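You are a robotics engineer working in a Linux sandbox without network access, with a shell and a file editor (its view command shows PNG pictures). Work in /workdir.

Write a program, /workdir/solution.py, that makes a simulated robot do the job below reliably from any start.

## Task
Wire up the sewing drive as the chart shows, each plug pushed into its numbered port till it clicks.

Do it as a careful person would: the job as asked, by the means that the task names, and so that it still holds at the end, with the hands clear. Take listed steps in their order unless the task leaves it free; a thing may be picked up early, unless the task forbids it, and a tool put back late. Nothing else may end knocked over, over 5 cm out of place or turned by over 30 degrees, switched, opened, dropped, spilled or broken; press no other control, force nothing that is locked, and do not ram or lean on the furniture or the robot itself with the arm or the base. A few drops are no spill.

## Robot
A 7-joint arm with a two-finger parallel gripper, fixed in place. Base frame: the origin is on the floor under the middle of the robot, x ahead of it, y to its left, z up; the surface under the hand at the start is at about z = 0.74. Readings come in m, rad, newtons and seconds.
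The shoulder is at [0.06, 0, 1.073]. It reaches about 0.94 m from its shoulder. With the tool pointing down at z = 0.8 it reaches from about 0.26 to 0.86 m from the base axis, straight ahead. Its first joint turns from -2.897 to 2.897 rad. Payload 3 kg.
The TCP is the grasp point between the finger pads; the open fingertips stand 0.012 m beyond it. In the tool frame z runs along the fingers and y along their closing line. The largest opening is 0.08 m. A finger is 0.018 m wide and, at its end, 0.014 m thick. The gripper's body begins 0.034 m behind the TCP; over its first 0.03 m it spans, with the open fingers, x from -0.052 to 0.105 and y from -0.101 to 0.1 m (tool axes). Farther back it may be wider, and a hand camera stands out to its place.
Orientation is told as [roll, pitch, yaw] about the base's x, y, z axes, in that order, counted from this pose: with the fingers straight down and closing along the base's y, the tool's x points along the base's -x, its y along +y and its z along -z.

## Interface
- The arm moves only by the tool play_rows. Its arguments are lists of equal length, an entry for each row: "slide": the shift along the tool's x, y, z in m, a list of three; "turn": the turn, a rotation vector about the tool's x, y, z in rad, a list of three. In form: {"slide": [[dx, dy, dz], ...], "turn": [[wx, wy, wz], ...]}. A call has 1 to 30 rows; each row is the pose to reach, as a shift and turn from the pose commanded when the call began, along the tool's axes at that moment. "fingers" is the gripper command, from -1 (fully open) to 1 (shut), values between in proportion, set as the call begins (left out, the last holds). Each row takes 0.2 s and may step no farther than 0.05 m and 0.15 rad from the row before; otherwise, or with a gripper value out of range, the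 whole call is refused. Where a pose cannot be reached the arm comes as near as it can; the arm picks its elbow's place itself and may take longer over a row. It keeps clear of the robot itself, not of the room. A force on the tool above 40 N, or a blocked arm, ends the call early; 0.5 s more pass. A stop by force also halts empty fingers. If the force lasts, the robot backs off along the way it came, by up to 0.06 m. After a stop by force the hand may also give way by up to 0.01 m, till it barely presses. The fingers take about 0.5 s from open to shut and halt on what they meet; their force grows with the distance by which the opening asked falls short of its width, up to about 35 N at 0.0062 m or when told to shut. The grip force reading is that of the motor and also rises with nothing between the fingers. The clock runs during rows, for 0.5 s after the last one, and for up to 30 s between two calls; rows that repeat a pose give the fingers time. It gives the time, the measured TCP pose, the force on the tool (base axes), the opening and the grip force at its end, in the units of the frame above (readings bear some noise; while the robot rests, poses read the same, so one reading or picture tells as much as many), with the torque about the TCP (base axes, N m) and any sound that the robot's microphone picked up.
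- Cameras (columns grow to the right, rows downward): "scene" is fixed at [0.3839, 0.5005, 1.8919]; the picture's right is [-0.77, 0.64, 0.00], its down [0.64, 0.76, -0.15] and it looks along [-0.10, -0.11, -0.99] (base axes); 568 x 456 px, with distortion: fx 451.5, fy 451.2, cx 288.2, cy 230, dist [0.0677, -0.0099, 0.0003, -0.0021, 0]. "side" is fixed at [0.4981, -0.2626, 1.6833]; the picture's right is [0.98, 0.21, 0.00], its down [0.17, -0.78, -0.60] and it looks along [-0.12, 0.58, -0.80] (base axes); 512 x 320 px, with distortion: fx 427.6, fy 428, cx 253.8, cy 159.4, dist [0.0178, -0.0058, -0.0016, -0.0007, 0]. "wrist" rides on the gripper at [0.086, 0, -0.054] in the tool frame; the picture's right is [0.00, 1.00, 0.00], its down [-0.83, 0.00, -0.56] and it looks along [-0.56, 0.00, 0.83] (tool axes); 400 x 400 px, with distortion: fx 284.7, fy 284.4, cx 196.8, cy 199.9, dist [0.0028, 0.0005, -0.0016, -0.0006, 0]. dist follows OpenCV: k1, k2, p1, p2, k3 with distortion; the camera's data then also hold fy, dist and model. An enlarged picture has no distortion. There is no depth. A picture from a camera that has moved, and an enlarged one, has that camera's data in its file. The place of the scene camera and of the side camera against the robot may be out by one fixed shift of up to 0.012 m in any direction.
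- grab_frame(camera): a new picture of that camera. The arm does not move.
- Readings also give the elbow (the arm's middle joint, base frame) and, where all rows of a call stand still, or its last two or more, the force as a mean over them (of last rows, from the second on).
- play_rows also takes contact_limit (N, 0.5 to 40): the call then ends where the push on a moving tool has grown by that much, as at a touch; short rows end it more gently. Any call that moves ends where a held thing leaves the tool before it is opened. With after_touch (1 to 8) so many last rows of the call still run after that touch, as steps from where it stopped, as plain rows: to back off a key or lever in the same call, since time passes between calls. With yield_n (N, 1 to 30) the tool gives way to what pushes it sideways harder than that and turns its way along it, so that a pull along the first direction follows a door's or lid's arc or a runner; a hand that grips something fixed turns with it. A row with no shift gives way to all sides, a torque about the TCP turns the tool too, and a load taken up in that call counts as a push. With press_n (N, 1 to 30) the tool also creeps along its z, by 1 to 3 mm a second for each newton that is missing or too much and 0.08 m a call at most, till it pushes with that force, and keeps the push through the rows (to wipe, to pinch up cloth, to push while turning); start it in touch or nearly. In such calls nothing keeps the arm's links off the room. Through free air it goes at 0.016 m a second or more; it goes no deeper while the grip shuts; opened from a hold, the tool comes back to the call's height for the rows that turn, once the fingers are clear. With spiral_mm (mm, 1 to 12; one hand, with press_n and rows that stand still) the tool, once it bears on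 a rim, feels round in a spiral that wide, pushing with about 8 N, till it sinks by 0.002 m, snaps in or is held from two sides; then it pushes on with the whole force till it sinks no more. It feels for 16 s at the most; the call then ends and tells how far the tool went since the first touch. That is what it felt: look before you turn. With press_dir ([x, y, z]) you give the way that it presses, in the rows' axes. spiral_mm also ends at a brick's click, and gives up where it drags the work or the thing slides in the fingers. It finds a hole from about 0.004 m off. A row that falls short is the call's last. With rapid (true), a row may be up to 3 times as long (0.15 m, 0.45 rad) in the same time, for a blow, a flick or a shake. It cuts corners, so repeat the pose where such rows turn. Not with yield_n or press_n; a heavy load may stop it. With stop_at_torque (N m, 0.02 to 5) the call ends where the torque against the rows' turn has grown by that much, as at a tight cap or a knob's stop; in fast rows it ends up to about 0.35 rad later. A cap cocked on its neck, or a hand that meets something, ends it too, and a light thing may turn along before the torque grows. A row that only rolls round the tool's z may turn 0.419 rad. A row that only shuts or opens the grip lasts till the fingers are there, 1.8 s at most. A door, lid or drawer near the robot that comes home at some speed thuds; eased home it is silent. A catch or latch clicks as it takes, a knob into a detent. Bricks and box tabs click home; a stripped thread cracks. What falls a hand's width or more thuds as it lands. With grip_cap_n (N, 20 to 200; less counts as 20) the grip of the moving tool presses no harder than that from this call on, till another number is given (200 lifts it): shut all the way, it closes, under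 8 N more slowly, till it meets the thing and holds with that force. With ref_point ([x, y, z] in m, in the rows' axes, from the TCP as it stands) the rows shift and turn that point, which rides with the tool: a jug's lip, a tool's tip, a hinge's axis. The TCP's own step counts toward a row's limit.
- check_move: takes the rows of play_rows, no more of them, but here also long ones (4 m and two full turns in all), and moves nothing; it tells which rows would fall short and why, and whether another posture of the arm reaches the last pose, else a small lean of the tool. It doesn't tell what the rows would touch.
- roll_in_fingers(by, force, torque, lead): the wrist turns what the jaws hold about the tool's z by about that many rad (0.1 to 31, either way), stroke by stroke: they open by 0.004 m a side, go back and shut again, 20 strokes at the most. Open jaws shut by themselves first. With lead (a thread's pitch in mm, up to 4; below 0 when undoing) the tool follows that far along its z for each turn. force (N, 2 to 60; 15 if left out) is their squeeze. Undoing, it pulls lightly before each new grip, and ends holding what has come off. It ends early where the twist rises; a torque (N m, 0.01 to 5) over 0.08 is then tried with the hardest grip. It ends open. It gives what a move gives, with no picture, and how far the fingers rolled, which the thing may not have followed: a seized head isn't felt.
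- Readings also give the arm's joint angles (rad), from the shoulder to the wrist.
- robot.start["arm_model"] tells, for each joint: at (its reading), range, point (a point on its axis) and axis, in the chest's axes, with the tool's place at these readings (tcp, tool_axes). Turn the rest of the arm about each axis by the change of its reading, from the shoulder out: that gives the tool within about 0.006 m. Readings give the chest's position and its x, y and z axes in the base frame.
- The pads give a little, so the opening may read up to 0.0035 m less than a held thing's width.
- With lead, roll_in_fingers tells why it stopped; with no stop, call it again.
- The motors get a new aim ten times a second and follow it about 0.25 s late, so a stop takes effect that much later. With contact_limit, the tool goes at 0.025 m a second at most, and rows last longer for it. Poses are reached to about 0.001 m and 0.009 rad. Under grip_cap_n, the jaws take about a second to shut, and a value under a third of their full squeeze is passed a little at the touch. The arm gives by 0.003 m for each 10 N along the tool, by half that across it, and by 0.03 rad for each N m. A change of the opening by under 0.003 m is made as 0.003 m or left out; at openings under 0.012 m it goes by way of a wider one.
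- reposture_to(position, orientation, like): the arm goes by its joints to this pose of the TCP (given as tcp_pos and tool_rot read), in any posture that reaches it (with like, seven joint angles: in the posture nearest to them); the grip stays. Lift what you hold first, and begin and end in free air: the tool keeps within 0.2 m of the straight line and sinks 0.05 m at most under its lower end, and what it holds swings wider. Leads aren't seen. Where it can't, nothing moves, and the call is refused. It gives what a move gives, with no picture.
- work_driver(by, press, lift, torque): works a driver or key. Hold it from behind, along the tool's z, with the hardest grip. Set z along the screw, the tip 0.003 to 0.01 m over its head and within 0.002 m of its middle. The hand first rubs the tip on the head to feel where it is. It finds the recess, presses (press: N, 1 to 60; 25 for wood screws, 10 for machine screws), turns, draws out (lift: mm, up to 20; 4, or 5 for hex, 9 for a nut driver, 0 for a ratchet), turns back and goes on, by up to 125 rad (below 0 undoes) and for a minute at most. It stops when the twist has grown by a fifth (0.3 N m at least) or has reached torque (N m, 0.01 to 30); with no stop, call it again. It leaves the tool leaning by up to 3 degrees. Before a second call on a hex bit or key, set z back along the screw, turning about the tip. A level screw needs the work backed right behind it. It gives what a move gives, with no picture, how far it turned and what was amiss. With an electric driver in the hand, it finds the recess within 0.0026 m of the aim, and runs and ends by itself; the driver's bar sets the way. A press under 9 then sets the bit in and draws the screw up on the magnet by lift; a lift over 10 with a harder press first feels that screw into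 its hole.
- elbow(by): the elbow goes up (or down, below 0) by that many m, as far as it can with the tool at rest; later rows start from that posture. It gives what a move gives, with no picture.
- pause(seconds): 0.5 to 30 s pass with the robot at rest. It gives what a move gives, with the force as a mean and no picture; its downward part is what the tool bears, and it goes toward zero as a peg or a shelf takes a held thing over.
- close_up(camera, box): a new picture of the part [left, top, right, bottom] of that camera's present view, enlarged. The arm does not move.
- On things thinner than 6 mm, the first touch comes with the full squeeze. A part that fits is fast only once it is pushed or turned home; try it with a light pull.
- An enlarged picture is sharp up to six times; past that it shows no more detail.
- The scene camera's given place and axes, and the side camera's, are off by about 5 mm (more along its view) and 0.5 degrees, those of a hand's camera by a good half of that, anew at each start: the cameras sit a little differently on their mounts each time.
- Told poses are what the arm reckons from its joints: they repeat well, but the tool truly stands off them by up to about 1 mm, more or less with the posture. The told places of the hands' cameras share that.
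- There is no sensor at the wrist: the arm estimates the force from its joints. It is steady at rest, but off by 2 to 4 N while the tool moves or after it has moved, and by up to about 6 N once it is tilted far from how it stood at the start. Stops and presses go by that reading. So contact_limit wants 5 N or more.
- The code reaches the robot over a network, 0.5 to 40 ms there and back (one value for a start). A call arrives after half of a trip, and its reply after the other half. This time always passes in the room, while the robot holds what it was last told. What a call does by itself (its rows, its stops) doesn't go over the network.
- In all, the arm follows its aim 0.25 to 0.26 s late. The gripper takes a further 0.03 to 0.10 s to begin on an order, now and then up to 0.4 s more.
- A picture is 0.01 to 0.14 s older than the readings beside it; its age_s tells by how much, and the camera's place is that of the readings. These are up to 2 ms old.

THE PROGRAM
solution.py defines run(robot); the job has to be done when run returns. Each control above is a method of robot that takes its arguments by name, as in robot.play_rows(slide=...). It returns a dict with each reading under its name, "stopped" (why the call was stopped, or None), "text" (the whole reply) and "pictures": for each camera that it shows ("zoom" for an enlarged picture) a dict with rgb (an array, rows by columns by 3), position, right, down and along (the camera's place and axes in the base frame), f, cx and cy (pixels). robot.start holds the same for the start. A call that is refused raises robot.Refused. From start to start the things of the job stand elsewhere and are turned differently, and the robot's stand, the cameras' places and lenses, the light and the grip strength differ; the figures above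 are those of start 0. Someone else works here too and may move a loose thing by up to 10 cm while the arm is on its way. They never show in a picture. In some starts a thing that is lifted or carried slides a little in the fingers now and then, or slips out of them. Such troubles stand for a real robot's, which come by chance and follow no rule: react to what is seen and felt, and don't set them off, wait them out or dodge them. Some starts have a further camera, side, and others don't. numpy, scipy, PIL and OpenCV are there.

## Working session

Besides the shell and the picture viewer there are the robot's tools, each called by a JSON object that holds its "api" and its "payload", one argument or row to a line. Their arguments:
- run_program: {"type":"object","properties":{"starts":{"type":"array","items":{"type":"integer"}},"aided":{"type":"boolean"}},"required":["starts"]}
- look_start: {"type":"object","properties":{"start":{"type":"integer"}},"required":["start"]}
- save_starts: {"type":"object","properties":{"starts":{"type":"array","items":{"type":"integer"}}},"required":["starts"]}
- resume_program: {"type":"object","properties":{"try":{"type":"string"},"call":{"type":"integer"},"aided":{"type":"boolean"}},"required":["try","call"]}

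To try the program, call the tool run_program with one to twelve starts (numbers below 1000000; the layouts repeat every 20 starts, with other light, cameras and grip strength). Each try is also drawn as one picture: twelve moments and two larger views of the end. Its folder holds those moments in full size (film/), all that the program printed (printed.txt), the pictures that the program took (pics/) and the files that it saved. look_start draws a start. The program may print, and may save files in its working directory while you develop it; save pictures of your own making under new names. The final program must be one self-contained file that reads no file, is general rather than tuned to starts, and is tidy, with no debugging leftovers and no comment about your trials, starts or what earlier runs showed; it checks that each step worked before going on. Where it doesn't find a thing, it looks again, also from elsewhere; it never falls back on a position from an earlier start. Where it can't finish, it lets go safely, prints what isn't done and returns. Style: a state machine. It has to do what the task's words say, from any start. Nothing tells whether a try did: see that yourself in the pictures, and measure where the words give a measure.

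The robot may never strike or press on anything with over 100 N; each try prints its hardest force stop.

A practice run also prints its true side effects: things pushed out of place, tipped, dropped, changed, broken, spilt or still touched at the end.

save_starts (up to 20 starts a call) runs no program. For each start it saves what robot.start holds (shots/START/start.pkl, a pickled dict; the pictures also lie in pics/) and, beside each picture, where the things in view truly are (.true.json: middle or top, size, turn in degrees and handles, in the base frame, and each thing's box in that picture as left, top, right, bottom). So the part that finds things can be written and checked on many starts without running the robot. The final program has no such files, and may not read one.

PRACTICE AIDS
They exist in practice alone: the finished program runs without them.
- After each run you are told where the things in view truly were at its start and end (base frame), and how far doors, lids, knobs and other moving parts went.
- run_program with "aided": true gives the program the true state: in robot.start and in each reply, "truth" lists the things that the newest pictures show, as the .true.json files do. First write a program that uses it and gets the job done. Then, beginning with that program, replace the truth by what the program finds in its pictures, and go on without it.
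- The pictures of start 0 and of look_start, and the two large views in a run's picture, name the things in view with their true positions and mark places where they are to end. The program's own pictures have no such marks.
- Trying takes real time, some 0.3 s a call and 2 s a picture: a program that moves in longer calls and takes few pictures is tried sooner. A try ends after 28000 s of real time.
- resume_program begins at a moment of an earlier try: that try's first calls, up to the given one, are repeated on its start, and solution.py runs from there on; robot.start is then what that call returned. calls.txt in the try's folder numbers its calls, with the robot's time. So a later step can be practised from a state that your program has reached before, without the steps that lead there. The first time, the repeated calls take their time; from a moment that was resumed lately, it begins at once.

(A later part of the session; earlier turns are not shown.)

```bash
cd /workdir && ls && wc -l src/*.py core.py devlog.py && cat runs/013_start10/out.txt | cut -c1-220 | head -150
```

```text
build.sh
core.py
dev.py
devlog.py
exp1.py
geo.py
h_order.py
h_prof.py
h_sp.py
hook1.py
lib0.py
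mkres.py
mont.py
pics
runs
shots
show.py
slips.py
solution.py
src
start0
t2.py
t3.py
t_box.py
t_chart.py
t_col.py
t_gap.py
t_held.py
t_held2.py
t_lay.py
t_plan.py
t_ring.py
v
  103 src/10_head.py
   84 src/20_view.py
   86 src/30_drive.py
  146 src/40_plug.py
   47 src/45_held.py
   29 src/50_chart.py
  114 src/60_plan.py
   99 src/70_arm.py
  295 src/80_job.py
 1003 core.py
   53 devlog.py
 2059 total
find_drive None
measure_drive None
   #1 t7 [ -0.  -89.4 301.8] F [-0.5 -3.5  1.1] w79.9 
   #2 t9 [ -0.  -90.9 230.2] F [-1.2 -2.8  2.1] w79.9 
   #3 pic 0 true 
   #4 t11 [ 39.9 -59.3 159.9] F [ 0.2 -0.5  2. ] w79.9 
   #5 pic 1 true 
   #6 t14 [-40.1 -59.8 160.5] F [-0.2 -1.6  2.1] w79.9 
   #7 pic 2 true 
   #8 t16 [ -0.5 -70.6 120.3] F [-1.1  0.3  2.9] w79.9 
   #9 pic 3 true 
read_chart None
   #10 t18 [ 2.000e-01 -1.930e+01  3.103e+02] F [ 0.3 -0.2  1.2] w79.9 
   #11 pic 4 true 
survey None
   #12 t21 [ 1.000e-01 -5.770e+01  2.797e+02] F [-1.8 -2.6  2.8] w79.9  fingers
   #13 pic 5 true 
study red
   #14 t24 [-151.    14.9  138.1] F [-0.3 -2.7  0.5] w79.9  fingers
   #15 pic 6 true (-150.9 -47.7 9.1 h7.4)
   plug (-151.4 -47.4 8.0 h7.1) 
grasp red
   #16 t26 [-150.6  -50.2   65.6] F [-0.8 -0.1  1.1] w0.0  fingers
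   #17 t28 [-151.2  -50.5   33.1] F [ 1.3 -2.   1.9] w0.0  contact_limit
   #18 t30 [-151.3  -50.6   33.1] F [ 1.5 -1.9  1.9] w21.9  fingers
   #19 t30 [-150.9  -49.7   32.1] F [-0.7 -0.5  1.7] w21.9 
   #20 t31 [-150.9  -50.6   32. ] F [-1.1 -0.5  1.6] w21.9 
   #21 t32 [-150.9  -50.9   18.9] F [2.3 0.  3. ] w21.9  contact_limit
   #22 t34 [-151.1  -50.9   18.9] F [ 2.  -0.5  0.7] w15.1  fingers
carry red
   #23 t36 [-104.6  -42.2   85. ] F [ 0.  -1.9  2.4] w15.1 
   #24 t37 [-105.3  -35.9   51.2] F [0.5 0.1 0.6] w15.1 
aim red
   #25 pic 7 true (-105.0 -32.4 42.1 h-0.6)
   #26 pic 8 true (-105.0 -32.4 42.1 h-0.6)
   #27 t39 [-104.3  -32.9   49.8] F [1.5 0.2 1.8] w15.1 
   #28 t40 [-103.7  -32.2   50.9] F [ 2.2 -0.5  1.9] w15.1 
   #29 t40 [-104.3  -33.    49.6] F [ 2.4 -0.3  1.6] w15.1 
   plug (-105.2 -30.3 39.3 h0.1) tool lean 11.0
insert red
   #30 t46 [-104.9  -15.8   50.3] F [  0.3 -13.3   3.8] w15.1 heard: snap  contact_limit
let_go red
   #31 t47 [-104.9  -15.8   50.3] F [ 0.1 -6.5  1.9] w15.1 
   #32 t48 [-104.9  -15.9   50.2] F [0.9 0.5 0.9] w21.3  fingers
   #33 t50 [-103.8  -13.6  116.3] F [-0.8 -1.3  1.2] w21.3 
survey red
   #34 t52 [ -0.3 -56.5 280.2] F [ 1.  -1.1  4.1] w79.9  fingers
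   #35 pic 9 true (-105.1 -13.4 41.1 h0.4)
study green
   #36 t54 [-59.4 -61.5 139.5] F [-1.5 -1.   2.1] w79.9  fingers
   #37 pic 10 true (-58.3 -123.1 9.1 h-5.6)
   plug (-58.9 -123.3 8.0 h-5.6) 
grasp green
   #38 t57 [ -59.5 -126.3   66. ] F [-1.2 -1.3  3.1] w0.0  fingers
   #39 t59 [ -59.4 -126.1   32. ] F [0.2 1.4 0.8] w0.0  contact_limit
   #40 t60 [ -59.4 -126.1   32. ] F [0.2 1.5 0.6] w21.9  fingers
   #41 t61 [ -58.5 -126.5   32.2] F [-0.8  0.1  0.6] w21.9 
   #42 t62 [ -59.4 -126.    33.2] F [-0.5  0.2  0.7] w21.9 
   #43 t63 [ -59.4 -125.9   18.9] F [-0.3 -2.3  2.9] w21.9  contact_limit
   #44 t64 [ -58.4 -126.5   18.8] F [ 1.5 -0.2  2.8] w15.1  fingers
carry green
   #45 t67 [-70.7 -41.4  84.5] F [ 0.7 -0.8  0.4] w15.1 
   #46 t68 [-69.4 -36.6  50.4] F [-0.5 -0.6  1.3] w15.1 
aim green
   #47 pic 11 true (-70.0 -33.2 41.1 h0.4)
   #48 pic 12 true (-70.0 -33.2 41.1 h0.4)
   #49 t70 [-69.6 -33.9  50.9] F [ 1.1 -1.6  1.8] w15.1 
   #50 t70 [-69.6 -33.8  50.8] F [ 1.9 -3.1  1.8] w15.1 
   #51 t71 [-68.2 -33.5  50.5] F [ 0.6 -1.4  1.4] w15.1 
   plug (-69.1 -29.7 39.9 h-0.3) tool lean 11.3
insert green
   #52 t76 [-69.8 -16.   50.8] F [ -1.5 -12.7   3.3] w15.1 heard: snap  contact_limit
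let_go green
   #53 t77 [-69.8 -16.   50.7] F [-2.4 -4.  -0.6] w15.1 
   #54 t78 [-70.  -14.6  51.3] F [ 0.2 -0.4  1.8] w21.3  fingers
   #55 t80 [-69.8 -14.5 115. ] F [ 0.8 -1.   2.4] w21.3 
survey green
   #56 t82 [ -0.5 -58.1 280.8] F [-0.3 -2.8  1.9] w79.9  fingers
   #57 pic 13 true (-70.1 -13.2 41.1 h0.4)
study purple
   #58 t84 [ 68.2  -3.  139.4] F [-1.5 -2.7  1.2] w79.9  fingers
   #59 pic 14 true (68.3 -65.2 9.1 h-0.6)
   plug (67.2 -64.9 8.0 h-0.9) 
grasp purple
   #60 t87 [ 66.8 -68.   64.5] F [0.7 0.5 2.6] w0.0  fingers
   #61 t89 [ 67.4 -67.8  33.2] F [-0.6 -0.8  1.6] w0.0  contact_limit
   #62 t90 [ 67.4 -67.8  33.2] F [-0.7 -0.6  1.6] w21.9  fingers
   #63 t91 [ 67.5 -67.8  32.4] F [-1.5 -0.2  1.8] w21.9 
   #64 t92 [ 66.8 -68.   18.1] F [-1.3 -0.9  0.9] w21.9  contact_limit
   #65 t94 [ 67.  -68.2  18. ] F [-1.9 -0.7  0.6] w15.4  fingers
carry purple
   #66 t96 [-34.9 -42.1  85.1] F [-0.4 -0.4  2.3] w15.4 
   #67 t98 [-35.1 -36.   50.2] F [ 1.5 -2.1  1.5] w15.4 
aim purple
   #68 pic 15 true (-35.0 -32.9 42.1 h0.4)
   #69 pic 16 true (-35.0 -32.9 42.1 h0.4)
   #70 t99 [-33.7 -34.1  50.4] F [ 1.1 -2.3  1.4] w15.4 
   #71 t100 [-34.8 -32.4  49.1] F [ 0.8 -3.9 -1. ] w15.4 
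   #72 t100 [-34.1 -34.1  50.2] F [ 0.3 -1.7  0.7] w15.4 
   plug (-34.9 -30.7 40.3 h0.0) tool lean 9.8
insert purple
   #73 t106 [-34.7 -15.   50. ] F [ -1.3 -14.7   5.7] w15.4 heard: snap  contact_limit
let_go purple
   #74 t107 [-34.8 -15.   50. ] F [-0.9 -4.7 -0.8] w15.1 
   #75 t109 [-34.8 -15.   50. ] F [-1.  -1.7  2.4] w21.3  fingers
   #76 t110 [-34.7 -14.6 116.5] F [ 0.3 -0.7  3.4] w21.3 
survey purple
   #77 t112 [  0.4 -56.6 280.2] F [-0.2 -5.6  3.2] w79.9  fingers
   #78 pic 17 true (-35.1 -12.9 41.1 h0.4)
study yellow
   #79 t114 [-78.6  11.  138.8] F [-0.7 -3.5  1.2] w79.9  fingers
   #80 pic 18 true (-77.8 -50.2 9.1 h6.4)
   plug (-78.5 -49.7 8.0 h5.4) 
grasp yellow
   #81 t117 [-51.7 -51.9  65.6] F [ 1.3 -3.1  2.9] w0.0  fingers
   #82 t120 [-76.6 -53.7  31.9] F [ 2.7 -4.1  1.9] w0.0  contact_limit
   #83 t122 [-75.8 -52.5  31.9] F [5.9 0.  1.6] w21.3  fingers
   #84 t122 [-77.3 -52.6  32.4] F [7.2 1.3 0.8] w21.1 
   #85 t123 [-77.9 -53.   33. ] F [6.8 1.6 0.1] w21.1 
   #86 t124 [-79.6 -52.2  23.8] F [ 2.8 -2.2  2.9] w21.6 3: the force on the tool changed by as much as was aske contact_limit
  !! Trouble('a finger came down on something')
recover yellow
let_go yellow
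   #87 t126 [-82.6 -53.2 115.2] F [-1.3 -0.5 -0.4] w21.9 
survey yellow
   #88 t128 [ 1.000e-01 -5.800e+01  2.796e+02] F [-1.3 -3.2  1.8] w79.9  fingers
   #89 pic 19 true (-78.8 -50.2 9.1 h6.4)
study yellow
   #90 t131 [-78.7  12.6 148.6] F [-0.3 -2.   2.3] w79.9  fingers
   #91 pic 20 true (-78.8 -50.2 9.1 h6.4)
   plug (-78.8 -50.3 8.0 h5.7) 
grasp yellow
   #92 t133 [-68.5 -64.1  66.1] F [ 0.  -0.6  2.6] w0.0  fingers
   #93 t136 [-79.3 -53.4  31.9] F [ 1.5 -0.8  1.4] w0.0  contact_limit
   #94 t137 [-78.9 -53.3  32.3] F [ 3.1 -1.4  1.8] w21.6  fingers
   #95 t138 [-78.  -52.8  19.6] F [ 4.3 -0.5  4.7] w21.6  contact_limit
   #96 t140 [-78.6 -53.8  18.9] F [ 1.6 -2.5  4.7] w15.1  fingers
   #97 t141 [-75.9 -78.2  20.4] F [-0.5 -0.6 -0.2] w15.1 
carry yellow
   #98 t143 [ -0.6 -42.2  84.7] F [ 0.7 -1.3  0.6] w15.1 
   #99 t145 [ -0.  -36.   51.3] F [ 0.  -0.3  1.9] w15.1 
aim yellow
   #100 pic 21 true (0.0 -31.7 41.1 h0.4)
   #101 pic 22 true (0.0 -31.7 41.1 h0.4)
   #102 t146 [  1.2 -33.9  53.2] F [ 1.2 -1.2 -1.1] w15.1 
   #103 t147 [  1.1 -34.2  51.7] F [-0.7 -0.5  1.4] w15.1 
   #104 t148 [ -0.4 -33.5  53.2] F [-0.3 -0.7  0.4] w15.1 
   plug (-1.0 -29.5 40.7 h-0.2) tool lean 6.9
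insert yellow
   #105 t153 [  0.3 -15.4  52.2] F [ -2.  -10.1   3.8] w15.1 heard: snap  contact_limit
```

```bash
cd /workdir && cat src/10_head.py src/60_plan.py src/70_arm.py
```

```text
"""Wires up the sewing drive: reads the chart and pushes each plug into its port till it clicks.

Lengths are in m. Once the drive is found, all places are told in its frame: the origin is on the
table under the middle port, x runs along the ports from 1 to 7, y into the drive, z up. A heading
is a turn about z, counted from y; a lean tips the fingers, or a plug's pin, forward and up.
"""
import itertools
from collections import Counter
from dataclasses import dataclass

import cv2
import numpy as np
from scipy.optimize import least_squares, linear_sum_assignment
from scipy.spatial.transform import Rotation

X, Y, Z = np.eye(3)

# The drive.
PORTS = 7
PORT_PITCH = 0.035
PORT_HEIGHT = 0.040
RING_RADII = (0.0045, 0.0093)
LID_HEIGHT = 0.080
NOMINAL_TABLE = 0.74

# A plug, about the middle of its body, with the pin along its y.
BODY_HALF = np.array([0.008, 0.012, 0.008])
BODY_ROUNDING = 0.0018
GLOSSY_RIM = 0.00015
PIN_LENGTH = 0.012
PIN_RADIUS = 0.004
SLEEVE_LENGTH = 0.011
SLEEVE_RADII = (0.005, 0.003)

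# Log ratios of red to green and of green to blue, against those of the table.
COLOURS = {
    "red": (0.93, -0.18), "orange": (0.41, 0.60), "yellow": (-0.03, 1.01), "green": (-0.79, 0.28),
    "blue": (-0.63, -0.82), "purple": (0.18, -0.94), "white": (-0.19, -0.26),
}

# The hand.
FULL_OPENING = 0.080
SHUT = 0.0
TOUCH = 7.0
FINGER_THICKNESS = 0.014
FINGER_WIDTH = 0.018
CAMERA_IN_TOOL = np.array([0.086, 0.0, -0.054])


def turned(heading, lean=0.0):
    return Rotation.from_euler("xz", [lean, heading]).as_matrix()


def tool_axes(heading, lean):
    """The tool with its fingers down and its camera behind them."""
    return turned(heading, lean) @ np.column_stack([-Y, -X, -Z])


def wrapped(angle):
    return (angle + np.pi) % (2 * np.pi) - np.pi


def port_place(number):
    return np.array([(number - (PORTS + 1) / 2) * PORT_PITCH, 0.0, PORT_HEIGHT])


@dataclass
class Pose:
    at: np.ndarray
    axes: np.ndarray

    def __matmul__(self, other):
        return Pose(self.place(other.at), self.axes @ other.axes)

    def place(self, points):
        return self.at + np.asarray(points) @ self.axes.T

    def inverse(self):
        return Pose(-self.axes.T @ self.at, self.axes.T)

    def shifted(self, by):
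        return Pose(self.at + by, self.axes)

    def raised_to(self, height):
        return self.shifted((height - self.at[2]) * Z)

    @property
    def heading(self):
        return np.arctan2(-self.axes[0, 1], self.axes[1, 1])


SAME = Pose(np.zeros(3), np.eye(3))


def home(number):
    """The pose of a plug that is seated in this port."""
    return Pose(port_place(number) - BODY_HALF[1] * Y, np.eye(3))


class Trouble(Exception):
    """A step did not work."""


# ---------------------------------------------------------------- room for the fingers

GRASP_LEAN = np.radians(12)
GRASP_HEIGHT = 0.0185       # of the TCP: the fingertips stay above leads that lie on the table
SWEEP_HEIGHT = 0.0325       # the fingertips are above a loose plug, but below a seated plug's lead
HOVER_HEIGHT = 0.065
CARRY_HEIGHT = 0.085
CLEAR_HEIGHT = 0.115

# What of the hand stands out ahead of the fingers, lower than the drive's lid.
HAND_FRONT = np.array([(-0.1, 0.02, 0.0), (-0.013, 0.042, 0.0), (0.013, 0.042, 0.0), (0.1, 0.02, 0.0)])

FOOTPRINT = np.array([
    (side * radius, y, 0.0) for side in (-1, 0, 1)
    for first, last, radius in ((SLEEVE_END, -BODY_HALF[1], SLEEVE_RADII[1] + 0.001),
                                (-BODY_HALF[1], BODY_HALF[1], BODY_HALF[0]),
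                                (BODY_HALF[1], BODY_HALF[1] + PIN_LENGTH, PIN_RADIUS))
    for y in np.linspace(first, last, 7)])


def room_for(fingers, points, half_width, half_length=FINGER_WIDTH / 2):
    """How far these points keep from a rectangle at the fingers' pose, seen from above; below zero inside."""
    beyond = np.abs(fingers.inverse().place(points)[:, :2]) - (half_width, half_length)
    gaps = np.linalg.norm(np.maximum(beyond, 0), axis=1) + np.minimum(beyond.max(axis=1), 0)
    return gaps.min(initial=1.0)


def clears_drive(fingers, margin=0.002):
    return fingers.place(HAND_FRONT)[:, 1].max() < -margin


def footprints(plugs):
    return np.array([plug.place(FOOTPRINT) for plug in plugs]).reshape(-1, 3)


def choose_grasp(plug, neighbours):
    """The fingers' pose and opening that keep best off the plug and its neighbours, with the room left."""
    obstacles = footprints(neighbours)
    options = []
    for back, side, opening in itertools.product((0.003, 0.005, 0.0015), (0, 0.001, -0.001), (0.022, 0.0205)):
        fingers = plug @ Pose(side * X - back * Y, np.eye(3))
        room = min(opening / 2 - BODY_HALF[0] - abs(side),
                   room_for(fingers, obstacles, opening / 2 + FINGER_THICKNESS))
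        options.append((round(room, 4), fingers, opening))
    return max(options, key=lambda option: option[0])


def lead_when_seated(plug, number):
    """Roughly where this loose plug's lead will hang once the plug is in that port."""
    back = np.arange(0.035, 0.15, 0.003)
    x = port_place(number)[0]
    swing = np.interp(back, (0.05, 0.08, 0.125, 0.16), (0.0, 0.08, 0.45, 1.0))
    return np.column_stack([x + swing * (plug.at[0] - x), -back, np.zeros_like(back)])


def best_order(loose, wiring):
    """The order in which plugs hem each other in least, and the fewest leads come to hang over loose ones."""
    cost = {}
    for first, later in itertools.permutations(loose, 2):
        lead = loose[later].inverse().place(lead_when_seated(loose[first], wiring[first]))
        overhang = max(0.029 - np.abs(lead[np.abs(lead[:, 1]) < 0.016, 0]).min(initial=1.0), 0.0)
        stiffness = np.interp(-loose[later].at[1], (0.045, 0.09), (3.0, 1.0))
        squeeze = max(0.002 - choose_grasp(loose[first], [loose[later]])[0], 0.0)
        cost[first, later] = stiffness * overhang ** 2 + 100 * squeeze ** 2
    return min(itertools.permutations(loose), key=lambda order: sum(map(cost.get, itertools.combinations(order, 2))))


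def raised_leads(view, covers, seated, colour, plug):
    """Points near this plug where other leads hang from their ports, or lie across it."""
    found = [np.zeros((0, 3))]
    for other in covers.keys() - {colour}:
        points = grid(plug.at + 0.01 * Z, X, Y, 0.075, 0.06, 0.0015)
        shown = points[view.sample(covers[other], points) > 0.6]
        if room_for(plug, shown, 0.003, BODY_HALF[1]) < 0:
            found.append(shown[np.linalg.norm(shown - plug.at, axis=1) < 0.04])
        if other in seated:
            reach = np.linalg.norm((points - port_place(seated[other]))[..., :2], axis=-1)
            points[..., 2] = np.interp(reach, (0.04, 0.06, 0.09, 0.15), (0.040, 0.038, 0.031, 0.004))
            found.append(points[(view.sample(covers[other], points) > 0.6) & (points[..., 2] > 0.012)])
    found = np.concatenate(found)
    return found[found[:, 1] < -0.025]


def way_in(fingers, leads):
    """Where the shut fingers can come down between raised leads, so as to slide over the plug from there."""
    def merit(entry):
        return min(room_for(entry, leads, FINGER_THICKNESS), 0.005) - 0.1 * np.linalg.norm(entry.at - fingers.at)

    offsets = grid(np.zeros(3), X, Y, 0.044, 0.024, 0.002).reshape(-1, 3)
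    entries = [fingers @ Pose(offset, np.eye(3)) for offset in offsets]
    return max([fingers, *filter(clears_drive, entries)], key=merit)


def choose_drag(plug, neighbours, leads):
    """The fingers' poses before and after dragging a plug by its back to where it is easier to take."""
    others = footprints(neighbours)
    axes = turned(np.clip(plug.heading, -0.1, 0.1))
    presses = [Pose(plug.at - 0.001 * Y + side * X, axes) for side in (0.0, -0.009, 0.009)]
    press = max(presses, key=lambda fingers: min(room_for(fingers, others, FINGER_THICKNESS), 0.002))
    obstacles = np.concatenate([others, leads])

    def merit(place):
        return min(room_for(place, obstacles, 0.03, 0.026), 0.0) - 0.1 * np.linalg.norm(place.at - plug.at)

    axes = turned(plug.heading - np.clip(plug.heading, -0.5, 0.5))
    places = [Pose(at, axes) for at in grid(plug.at, X, Y, 0.04, 0.06, 0.005).reshape(-1, 3)
              if np.linalg.norm(at - plug.at) > 0.015 and at[1] < -0.06]
    return press, max(places, key=merit) @ plug.inverse() @ press


def tool_at(fingers, height):
    return Pose(np.array([*fingers.at[:2], height]), tool_axes(fingers.heading, GRASP_LEAN))


# ---------------------------------------------------------------- the arm

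class Arm:
    """Moves the tool and looks through the hand's camera, in the drive's frame."""

    def __init__(self, robot):
        self.robot = robot
        self.reading = robot.start
        self.frame = SAME
        self.mount = SAME
        self.asked_opening = FULL_OPENING

    @property
    def pose(self):
        axes = Rotation.from_euler("xyz", self.reading["tool_rot"]).as_matrix() @ np.diag([-1.0, 1.0, -1.0])
        return self.frame.inverse() @ Pose(np.array(self.reading["tcp_pos"]), axes)

    @property
    def force(self):
        return self.frame.axes.T @ self.reading["wrist_force"]

    @property
    def opening(self):
        return self.reading["width"]

    @property
    def holding(self):
        return self.asked_opening == SHUT and self.opening > 0.002

    @property
    def clicked(self):
        heard = [line for line in self.reading["text"].splitlines() if line.startswith("heard")]
        return any("snap" in line or "click" in line for line in heard)

    def move(self, *targets, step=0.035, rest=1, opening=None, **options):
        """Goes through these poses on straight lines. Tells whether it was not stopped."""
        origin = self.pose
        path, last = [], origin
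        for target in targets:
            shift = target.at - last.at
            turn = Rotation.from_matrix(last.axes.T @ target.axes).as_rotvec()
            count = int(np.ceil(max(np.linalg.norm(shift) / step, np.linalg.norm(turn) / 0.12, 1)))
            path += [Pose(last.at + share * shift, last.axes @ Rotation.from_rotvec(share * turn).as_matrix())
                     for share in np.arange(1, count + 1) / count]
            path += [target] * rest
            last = target
        if opening is not None:
            self.asked_opening = opening
            options["fingers"] = float(1 - 2 * opening / FULL_OPENING)
        while path:
            rows = [origin.inverse() @ pose for pose in path[:30]]
            origin, path = path[len(rows) - 1], path[30:]
            self.reading = self.robot.play_rows(
                slide=[row.at.tolist() for row in rows],
                turn=[Rotation.from_matrix(row.axes).as_rotvec().tolist() for row in rows], **options)
            if self.reading["stopped"]:
                return False
        return True

    def travel(self, *targets, **options):
        """A move that has to arrive."""
        if not self.move(*targets, **options):
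            raise Trouble(self.reading["stopped"])
        if np.linalg.norm(targets[-1].at - self.pose.at) > 0.01:
            raise Trouble("the arm can't get there")

    def feel(self, *targets):
        """Goes slowly, where nothing firm should be in the way."""
        self.travel(*targets, step=0.005, rest=0, contact_limit=TOUCH)

    def settle(self, target):
        """Takes out what is left of the distance to a pose nearby."""
        for _ in range(2):
            if np.linalg.norm(target.at - self.pose.at) > 0.0005:
                self.move(target, rest=0)

    def grip(self, opening):
        self.move(self.pose, rest=2, opening=opening)

    def look(self):
        return View(self.robot.grab_frame(camera="wrist")["pictures"]["wrist"], self.frame, self.mount)

    def look_closely(self, points):
        """An enlarged picture of the part of the present view that holds these points."""
        view = self.look()
        pixels = view.project(points)
        size = view.rgb.shape[0]
        half = min(np.ptp(pixels, axis=0).max() / 2, size / 2 - 1)
        middle = np.clip((pixels.min(axis=0) + pixels.max(axis=0)) / 2, half, size - half - 1)
        box = [int(value) for value in (*(middle - half), *(middle + half))]
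        return View(self.robot.close_up(camera="wrist", box=box)["pictures"]["zoom"], self.frame, self.mount)


def over(x, y, height):
    """The tool's pose from which the hand's camera looks down on this spot from that height."""
    axes = tool_axes(0.0, np.radians(-20))
    return Pose(np.array([x, y, height]) - axes @ CAMERA_IN_TOOL, axes)
```

```bash
cd /workdir && cat src/80_job.py devlog.py h_order.py build.sh mkres.py show.py
```

```text
# ---------------------------------------------------------------- the job

# Where the tool stands to look: x, y, z, and its heading and lean in degrees.
PORT_LOOKS = ((0.04, -0.06, 0.16, 40, 0), (-0.04, -0.06, 0.16, -40, 0), (0.0, -0.07, 0.12, 0, 25))
CHART_LOOKS = ((0.0, -0.02, 0.31, 0, 30), (-0.08, -0.05, 0.31, 0, 30), (0.08, -0.05, 0.31, 0, 30),
               (0.0, -0.1, 0.33, 0, 30))
# Where the camera stands to look down: x, y, z.
SURVEYS = ((0.0, -0.12, 0.36), (-0.13, -0.09, 0.26), (0.13, -0.09, 0.26), (0.0, -0.16, 0.26))

GRIPPED = (0.0135, 0.0170)  # the openings read with a plug's body between the pads
STANDOFF = 0.018            # before its seat, where a plug is aimed
PUSH = 30.0
MOST_PICKS = 10
MOST_RESEATS = 3
MOST_TROUBLES = 40


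class Job:
    """A state machine: each state is a method that returns the next one, or raises Trouble.

    find_drive > measure_drive > read_chart > survey > study > grasp > carry > aim > insert > let_go > survey
    > ... > inspect > finish. By the way: drag (a plug that can't be taken where it lies), put_down (one that
    has slid in the fingers), reseat (one that is in its port but not home) and recover (after any trouble).
    """

    def __init__(self, robot):
        self.robot = robot
        self.arm = Arm(robot)
        self.outlooks = [name for name in ("scene", "side") if name in robot.start["pictures"]] + [0, 45, 0, -45]
        self.table = None           # its colour
        self.wiring = {}            # port numbers by colour
        self.loose = {}             # poses on the table by colour
        self.seated = {}            # port numbers of the plugs that are in their ports
        self.latched = set()        # colours whose click was heard
        self.picks, self.fumbles, self.reseats = Counter(), Counter(), Counter()
        self.troubles = 0
        self.colour = None          # of the plug being worked on
        self.plug = None            # its pose when last seen
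        self.neighbours = []        # the poses of the loose plugs near it
        self.leads = None           # points on the raised leads near it
        self.held = None            # its pose in the tool's frame, while it is carried
        self.taken_at = None        # the tool's pose from which it was lifted

    def run(self):
        state = self.find_drive
        while state:
            try:
                state = state()
            except (Trouble, self.robot.Refused) as trouble:
                print(f"{state.__name__} {self.colour or ''}: {str(trouble).split(';')[0]}")
                self.troubles += 1
                state = self.recover if self.troubles <= MOST_TROUBLES + 1 else self.report

    # -- finding out

    def find_drive(self):
        outlook = self.outlooks.pop(0)
        if isinstance(outlook, str):
            picture = self.robot.start["pictures"][outlook]
        else:
            x, y, _ = self.robot.start["tcp_pos"]
            self.arm.frame = Pose(NOMINAL_TABLE * Z, turned(np.arctan2(-x, y) + np.radians(outlook)))
            picture = self.look_from(0.0, 0.45, 0.38, 0, 0).picture
        score, frame = find_lids(View(picture), (0.0, 0.0), 1.0, np.radians(np.arange(0, 360, 5)))[0]
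        if score < 0.52:
            raise Trouble("the drive is not in view")
        self.arm.frame = frame
        return self.measure_drive

    def measure_drive(self):
        arm = self.arm
        arm.travel(Pose(np.array([0.0, -0.09, arm.pose.at[2]]), tool_axes(0.0, 0.0)))
        picture = self.look_from(0.0, -0.09, 0.23, 0, 0).picture
        headings = arm.frame.heading + np.radians(np.arange(-9, 10, 1.5))
        view = View(picture, find_lids(View(picture), arm.frame.at, 0.25, headings)[0][1])
        sightings = [sighting(view, next(whole_rows(find_rings(view, 0.025), PORT_PITCH * X, 0.15), {}))]
        arm.frame, arm.mount, misfit = fit_drive(sightings, view.frame)
        for look in PORT_LOOKS:
            view = self.look_from(*look)
            sightings.append(sighting(view, numbered(find_rings(view, 0.01))))
            arm.frame, arm.mount, misfit = fit_drive(sightings, arm.frame)
        if misfit > 0.6:
            raise Trouble("the pictures of the ports disagree")
        return self.read_chart

    def read_chart(self):
        for look in CHART_LOOKS:
            self.wiring = chart_wiring(self.look_from(*look))
            if self.wiring:
                print("chart:", ", ".join(f"{number} {colour}" for colour, number in self.wiring.items()))
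                return self.survey
        raise Trouble("the chart can't be read")

    def survey(self):
        """Finds every plug, in its port or on the table, and chooses the next."""
        self.loose, self.seated = {}, {}
        missing = dict(self.wiring)
        for x, y, height in SURVEYS:
            view, covers = self.look_down(x, y, height)
            for colour, number in missing.items():
                shows_in_port = in_port(view, covers, colour, number)
                if not (shows_in_port and colour in self.latched) and (
                        plug := find_loose(view, covers, colour, (x, y), 0.25, 0.14)):
                    self.loose[colour] = plug
                    self.latched.discard(colour)
                elif shows_in_port:
                    self.seated[colour] = number
            missing = {colour: number for colour, number in missing.items() if colour not in self.loose | self.seated}
            if not missing:
                break
        order = [colour for colour in best_order(self.loose, self.wiring) if self.picks[colour] < MOST_PICKS]
        if not order or any(self.reseats[colour] < MOST_RESEATS for colour in self.seated.keys() - self.latched):
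            return self.inspect
        self.colour = order[0]
        self.picks[self.colour] += 1
        return self.study

    def study(self):
        """Looks closely at the chosen plug and at what is near it."""
        last_seen = self.loose.pop(self.colour).at
        view, covers = self.look_down(*last_seen[:2], 0.22 + 0.01 * (self.picks[self.colour] - 1))
        self.plug = find_loose(view, covers, self.colour, last_seen, 0.045, 0.045)
        if self.plug is None:
            raise Trouble("the plug is no longer there")
        self.neighbours = [find_loose(view, covers, colour, other.at, 0.035, 0.035) or other
                           for colour, other in self.loose.items() if np.linalg.norm(other.at - last_seen) < 0.09]
        self.leads = raised_leads(view, covers, self.seated, self.colour, self.plug)
        room, fingers, _ = choose_grasp(self.plug, self.neighbours)
        if room < 0 or not clears_drive(fingers) or abs(fingers.heading) > 0.8 or self.fumbles[self.colour] > 1:
            return self.drag
        return self.grasp

    # -- plugging in

    def drag(self):
        arm = self.arm
        self.fumbles[self.colour] = 0
        press, goal = choose_drag(self.plug, self.neighbours, self.leads)
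        self.slide_over(press)
        if arm.move(tool_at(press, GRASP_HEIGHT + 0.004), step=0.002, rest=0, contact_limit=TOUCH):
            raise Trouble("the fingertips did not find the plug")
        arm.move(tool_at(goal, arm.pose.at[2]), step=0.004, press_n=6.0, press_dir=(arm.pose.axes.T @ -Z).tolist())
        return self.let_go

    def grasp(self):
        arm = self.arm
        self.fumbles[self.colour] += 1
        _, fingers, opening = choose_grasp(self.plug, self.neighbours)
        self.slide_over(fingers)
        arm.grip(opening)
        arm.settle(tool_at(fingers, SWEEP_HEIGHT))
        arm.move(tool_at(fingers, GRASP_HEIGHT), step=0.005, rest=0, contact_limit=TOUCH)
        if arm.pose.at[2] > GRASP_HEIGHT + 0.003:
            raise Trouble("a finger came down on something")
        self.close_on(Pose(fingers.at + fingers.axes[:, 1] * fingers.inverse().place(self.plug.at)[1], fingers.axes),
                      tool_at(fingers, arm.pose.at[2]))
        self.fumbles[self.colour] = 0
        self.taken_at = tool_at(fingers, GRASP_HEIGHT)
        if room_for(self.plug @ Pose(0.006 * Y, np.eye(3)), self.leads, BODY_HALF[0], 0.02) < 0:
            self.taken_at = self.taken_at.shifted(-0.026 * fingers.axes[:, 1])
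            arm.travel(self.taken_at.shifted(0.002 * Z), step=0.008)
        return self.carry

    def carry(self):
        ready = self.tool_before_seat(STANDOFF + 0.003)
        self.arm.travel(self.taken_at.raised_to(CARRY_HEIGHT), ready.shifted(-0.006 * Y).raised_to(CARRY_HEIGHT),
                        step=0.025)
        self.arm.travel(ready, step=0.01)
        return self.aim

    def aim(self):
        """Sees how the plug sits in the fingers by now, and lines it up with its port."""
        arm = self.arm
        expected = arm.pose @ self.held
        view = arm.look_closely(expected.place(rounded_box(np.array([0.018, 0.024, 0.018]))))
        shift, lean, plainness = fit_edges(view, self.table, self.colour, expected, IN_THE_FINGERS)
        if plainness > 0.5 and abs(lean) < 0.17 and abs(shift[2]) < 0.005 and -0.003 < shift[1] < 0.006:
            self.held = self.held @ Pose(shift, turned(0.0, lean))
        elif plainness > 0.5 or self.picks[self.colour] < 3:
            raise Trouble("the plug has slid in the fingers")
        ready = self.tool_before_seat(STANDOFF)
        arm.travel(ready, step=0.005)
        arm.settle(ready)
        return self.insert

    def insert(self):
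        arm = self.arm
        arm.move(self.tool_before_seat(-0.004), step=0.001, rest=2, contact_limit=22.0)
        if not arm.clicked and arm.holding:
            arm.move(arm.pose, rest=5, press_n=PUSH, spiral_mm=4.0, press_dir=(arm.pose.axes.T @ Y).tolist())
        if arm.clicked:
            self.latched.add(self.colour)
            print(f"the {self.colour} plug clicked into port {self.wiring[self.colour]}")
        elif (self.tool_before_seat(0.0).at - arm.pose.at)[1] > PIN_LENGTH / 2:
            raise Trouble("the pin did not go in")
        return self.let_go

    def let_go(self):
        arm = self.arm
        self.held = None
        if arm.holding:
            arm.move(arm.pose.shifted(0.0002 * arm.force))
            arm.grip(arm.opening + 0.006)
        arm.move(arm.pose.raised_to(max(arm.pose.at[2], CLEAR_HEIGHT)), step=0.015)
        return self.survey if self.troubles <= MOST_TROUBLES else self.finish

    # -- checking and putting right

    def inspect(self):
        """Measures how far each plug stands out of its port."""
        gaps = {}
        for side in (-1, 1):
            view, _ = self.look_down(0.05 * side, -0.06, 0.22)
            for colour, number in self.seated.items():
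                if colour not in gaps and side * port_place(number)[0] >= 0:
                    gaps[colour] = -fit_edges(view, self.table, colour, home(number), IN_THE_PORT)[0][1]
        usual = min(np.median([*gaps.values(), 0.001]), 0.002)
        for colour, gap in gaps.items():
            if gap > usual + 0.0017 or colour not in self.latched:
                if self.reseats[colour] < MOST_RESEATS:
                    self.reseats[colour] += 1
                    self.colour, self.plug = colour, home(self.seated[colour]).shifted((usual - gap) * Y)
                    return self.reseat
                self.latched.discard(colour)
        return self.finish

    def reseat(self):
        arm = self.arm
        tool = tool_at(self.plug.shifted(-0.004 * Y), PORT_HEIGHT - BODY_HALF[2] + GRASP_HEIGHT)
        arm.travel(tool.raised_to(CLEAR_HEIGHT), tool.raised_to(CARRY_HEIGHT), opening=0.0215)
        arm.settle(tool.raised_to(CARRY_HEIGHT))
        arm.feel(tool)
        self.taken_at = tool_at(self.plug.shifted(-0.05 * Y), GRASP_HEIGHT)
        self.close_on(self.plug, arm.pose)
        return self.insert

    def put_down(self):
        arm = self.arm
        back = arm.pose.shifted(min(-0.04 - arm.pose.at[1], 0.0) * Y)
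        arm.move(back, step=0.005)
        arm.move(back.raised_to(CARRY_HEIGHT), self.taken_at.raised_to(CARRY_HEIGHT), step=0.025)
        arm.move(self.taken_at, step=0.005, rest=0, contact_limit=TOUCH)
        return self.let_go

    def recover(self):
        if not self.wiring:
            return self.find_drive if self.outlooks else self.report
        return self.put_down if self.held and self.arm.holding else self.let_go

    def finish(self):
        self.arm.move(over(*SURVEYS[0]), opening=FULL_OPENING)
        return self.report

    def report(self):
        done = self.latched & self.seated.keys()
        if not self.wiring:
            print("not done: nothing is plugged in, as the drive or its chart could not be made out")
        for colour in self.wiring.keys() - done:
            print(f"not done: the {colour} plug is not home in port {self.wiring[colour]}")
        if len(done) == PORTS:
            print("done: all plugs are home in their ports")

    # -- what the states share

    def look_from(self, x, y, z, heading, lean):
        self.arm.travel(Pose(np.array([x, y, z]), tool_axes(np.radians(heading), np.radians(lean))))
        return self.arm.look()

    def look_down(self, x, y, height):
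        self.arm.travel(over(x, y, height), opening=FULL_OPENING)
        view = self.arm.look()
        if self.table is None:
            self.table = table_colour(view)
        return view, colour_covers(view.rgb, self.table)

    def slide_over(self, fingers):
        """Brings the shut fingers just over the plug from the side, so that no lead gets between them."""
        entry = way_in(fingers, self.leads)
        self.arm.travel(tool_at(entry, CLEAR_HEIGHT), tool_at(entry, HOVER_HEIGHT), opening=SHUT)
        self.arm.feel(tool_at(entry, SWEEP_HEIGHT), tool_at(fingers, SWEEP_HEIGHT))

    def close_on(self, plug, tool):
        self.arm.grip(SHUT)
        if not GRIPPED[0] < self.arm.opening < GRIPPED[1]:
            raise Trouble("the fingers did not close on the plug alone")
        self.held = tool.inverse() @ plug

    def tool_before_seat(self, distance):
        return (home(self.wiring[self.colour]) @ self.held.inverse()).shifted(-distance * Y)


def run(robot):
    Job(robot).run()


# ================= development logging (not part of the final program)
import pickle
def fmt(p): return 'None' if p is None else '(%.1f %.1f %.1f h%.1f)'%(*(p.at*1e3),np.degrees(p.heading))
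class Tap:
    def __init__(s,robot):
        s._r=robot; s.start=robot.start; s.Refused=robot.Refused; s.truth=None; s.job=None; s.pics=[]; s.out=open('out.txt','w'); s.state='';s.n=0
    def say(s,*x): builtins.print(*x,file=s.out,flush=True)
    def __getattr__(s,n):
        f=getattr(s._r,n)
        def g(**kw):
            r=f(**kw); a=s.job.arm; s.n+=1
            if r.get('pictures') and 'truth' in r: s.truth=r['truth']
            if n in('grab_frame','close_up'):
                for p in r['pictures'].values(): s.pics.append((s.state+':'+str(s.job.colour),p,a.frame.at,a.frame.axes,a.mount.at,a.mount.axes,a.pose.at,a.pose.axes,s.truth))
                s.say('   #%d pic %d'%(s.n,len(s.pics)-1), 'true',fmt(s.true_plug(s.job.colour)) if s.job.colour else '')
            elif 'tcp_pos' in r:
                old=a.reading; a.reading=r
                h=[l for l in r['text'].splitlines() if l.startswith('heard')]
                s.say('   #%d t%.0f'%(s.n,r['t']),np.round(a.pose.at*1e3,1),'F',a.force.round(1),'w%.1f'%(a.opening*1e3),*h,(r['stopped'] or '').split(';')[0][15:70],*[k for k in kw if k not in('slide','turn','press_dir')])
                pass
                a.reading=old
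            return r
        return g
    def true_plug(s,c):
        T=s.truth['things'] if isinstance(s.truth,dict) else s.truth
        for t in T or []:
            if t['name']==c+' plug': return s.job.arm.frame.inverse()@Pose(np.array(t['centre']),turned(np.radians(t['yaw'])))
STATES='find_drive measure_drive read_chart survey study grasp carry aim insert let_go inspect drag reseat finish put_down recover'.split()
def run(robot):
    tap=Tap(robot); job=Job(tap); tap.job=job; go(tap,job)
def go(tap,job):
    def wrap(name):
        f=getattr(job,name)
        def g():
            tap.state=name; tap.say(name,job.colour)
            if name in BEFORE: BEFORE[name](job,tap)
            try:
                r=f()
                if name in('study','aim'): tap.say('   plug',fmt(job.plug if name=='study' else job.arm.pose@job.held),'' if name=='study' else 'tool lean %.1f'%np.degrees(np.arcsin(job.arm.pose.axes[1,2])))
                return r
            except Exception as e: tap.say('  !!',repr(e)[:90]); raise
        g.__name__=name; setattr(job,name,g)
    for name in STATES:
        if hasattr(job,name): wrap(name)
    try: job.run()
    finally: pickle.dump(tap.pics,open('pics.pkl','wb'))
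BEFORE={}

import builtins
def print(*a):
    if 'clicked into' not in a[0] and a[0]!='chart:': builtins.print(*a)
def best_order(loose,wiring): return sorted(loose,key=wiring.get)
#!/bin/bash
cd /workdir; cat src/[0-9]*.py > core.py
# python3 mkres.py RUN hook.py : solution.py for a resumed experiment, with that run's frame
from dev import *
V=load('runs/'+sys.argv[1])[-1]
L=pickle.load(open('runs/'+sys.argv[1]+'/pics.pkl','rb'))[-1]
s=open('core.py').read()+open('devlog.py').read()
s+=f'''
FRAME=Pose(np.array({L[2].tolist()}),np.array({L[3].tolist()})); MOUNT=Pose(np.array({L[4].tolist()}),np.array({L[5].tolist()}))
def begin(robot):
    tap=Tap(robot); job=Job(tap); tap.job=job; job.arm.frame=FRAME; job.arm.mount=MOUNT
    job.wiring=dict(red=1,green=2,purple=3,yellow=4,white=5,orange=6,blue=7)
    return tap,job,job.arm
'''+open(sys.argv[2]).read()
open('solution.py','w').write(s)
import pickle,sys,cv2,numpy as np
from mont import mont
ims=[]
for arg in sys.argv[1:]:
    run,tags=arg.split('=')
    L=pickle.load(open('runs/'+run+'/pics.pkl','rb'))
    for t in tags.split(','):
        for i,l in enumerate(L):
            if (t.isdigit() and int(t)==i) or (not t.isdigit() and l[0].startswith(t)):
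                im=np.ascontiguousarray(cv2.resize(l[1]['rgb'][::-1,::-1],(400,400),interpolation=cv2.INTER_AREA)); cv2.putText(im,f'{i} {l[0]}',(4,392),0,.5,(255,255,255),1); ims.append(im)
mont(ims,min(4,len(ims)))
```

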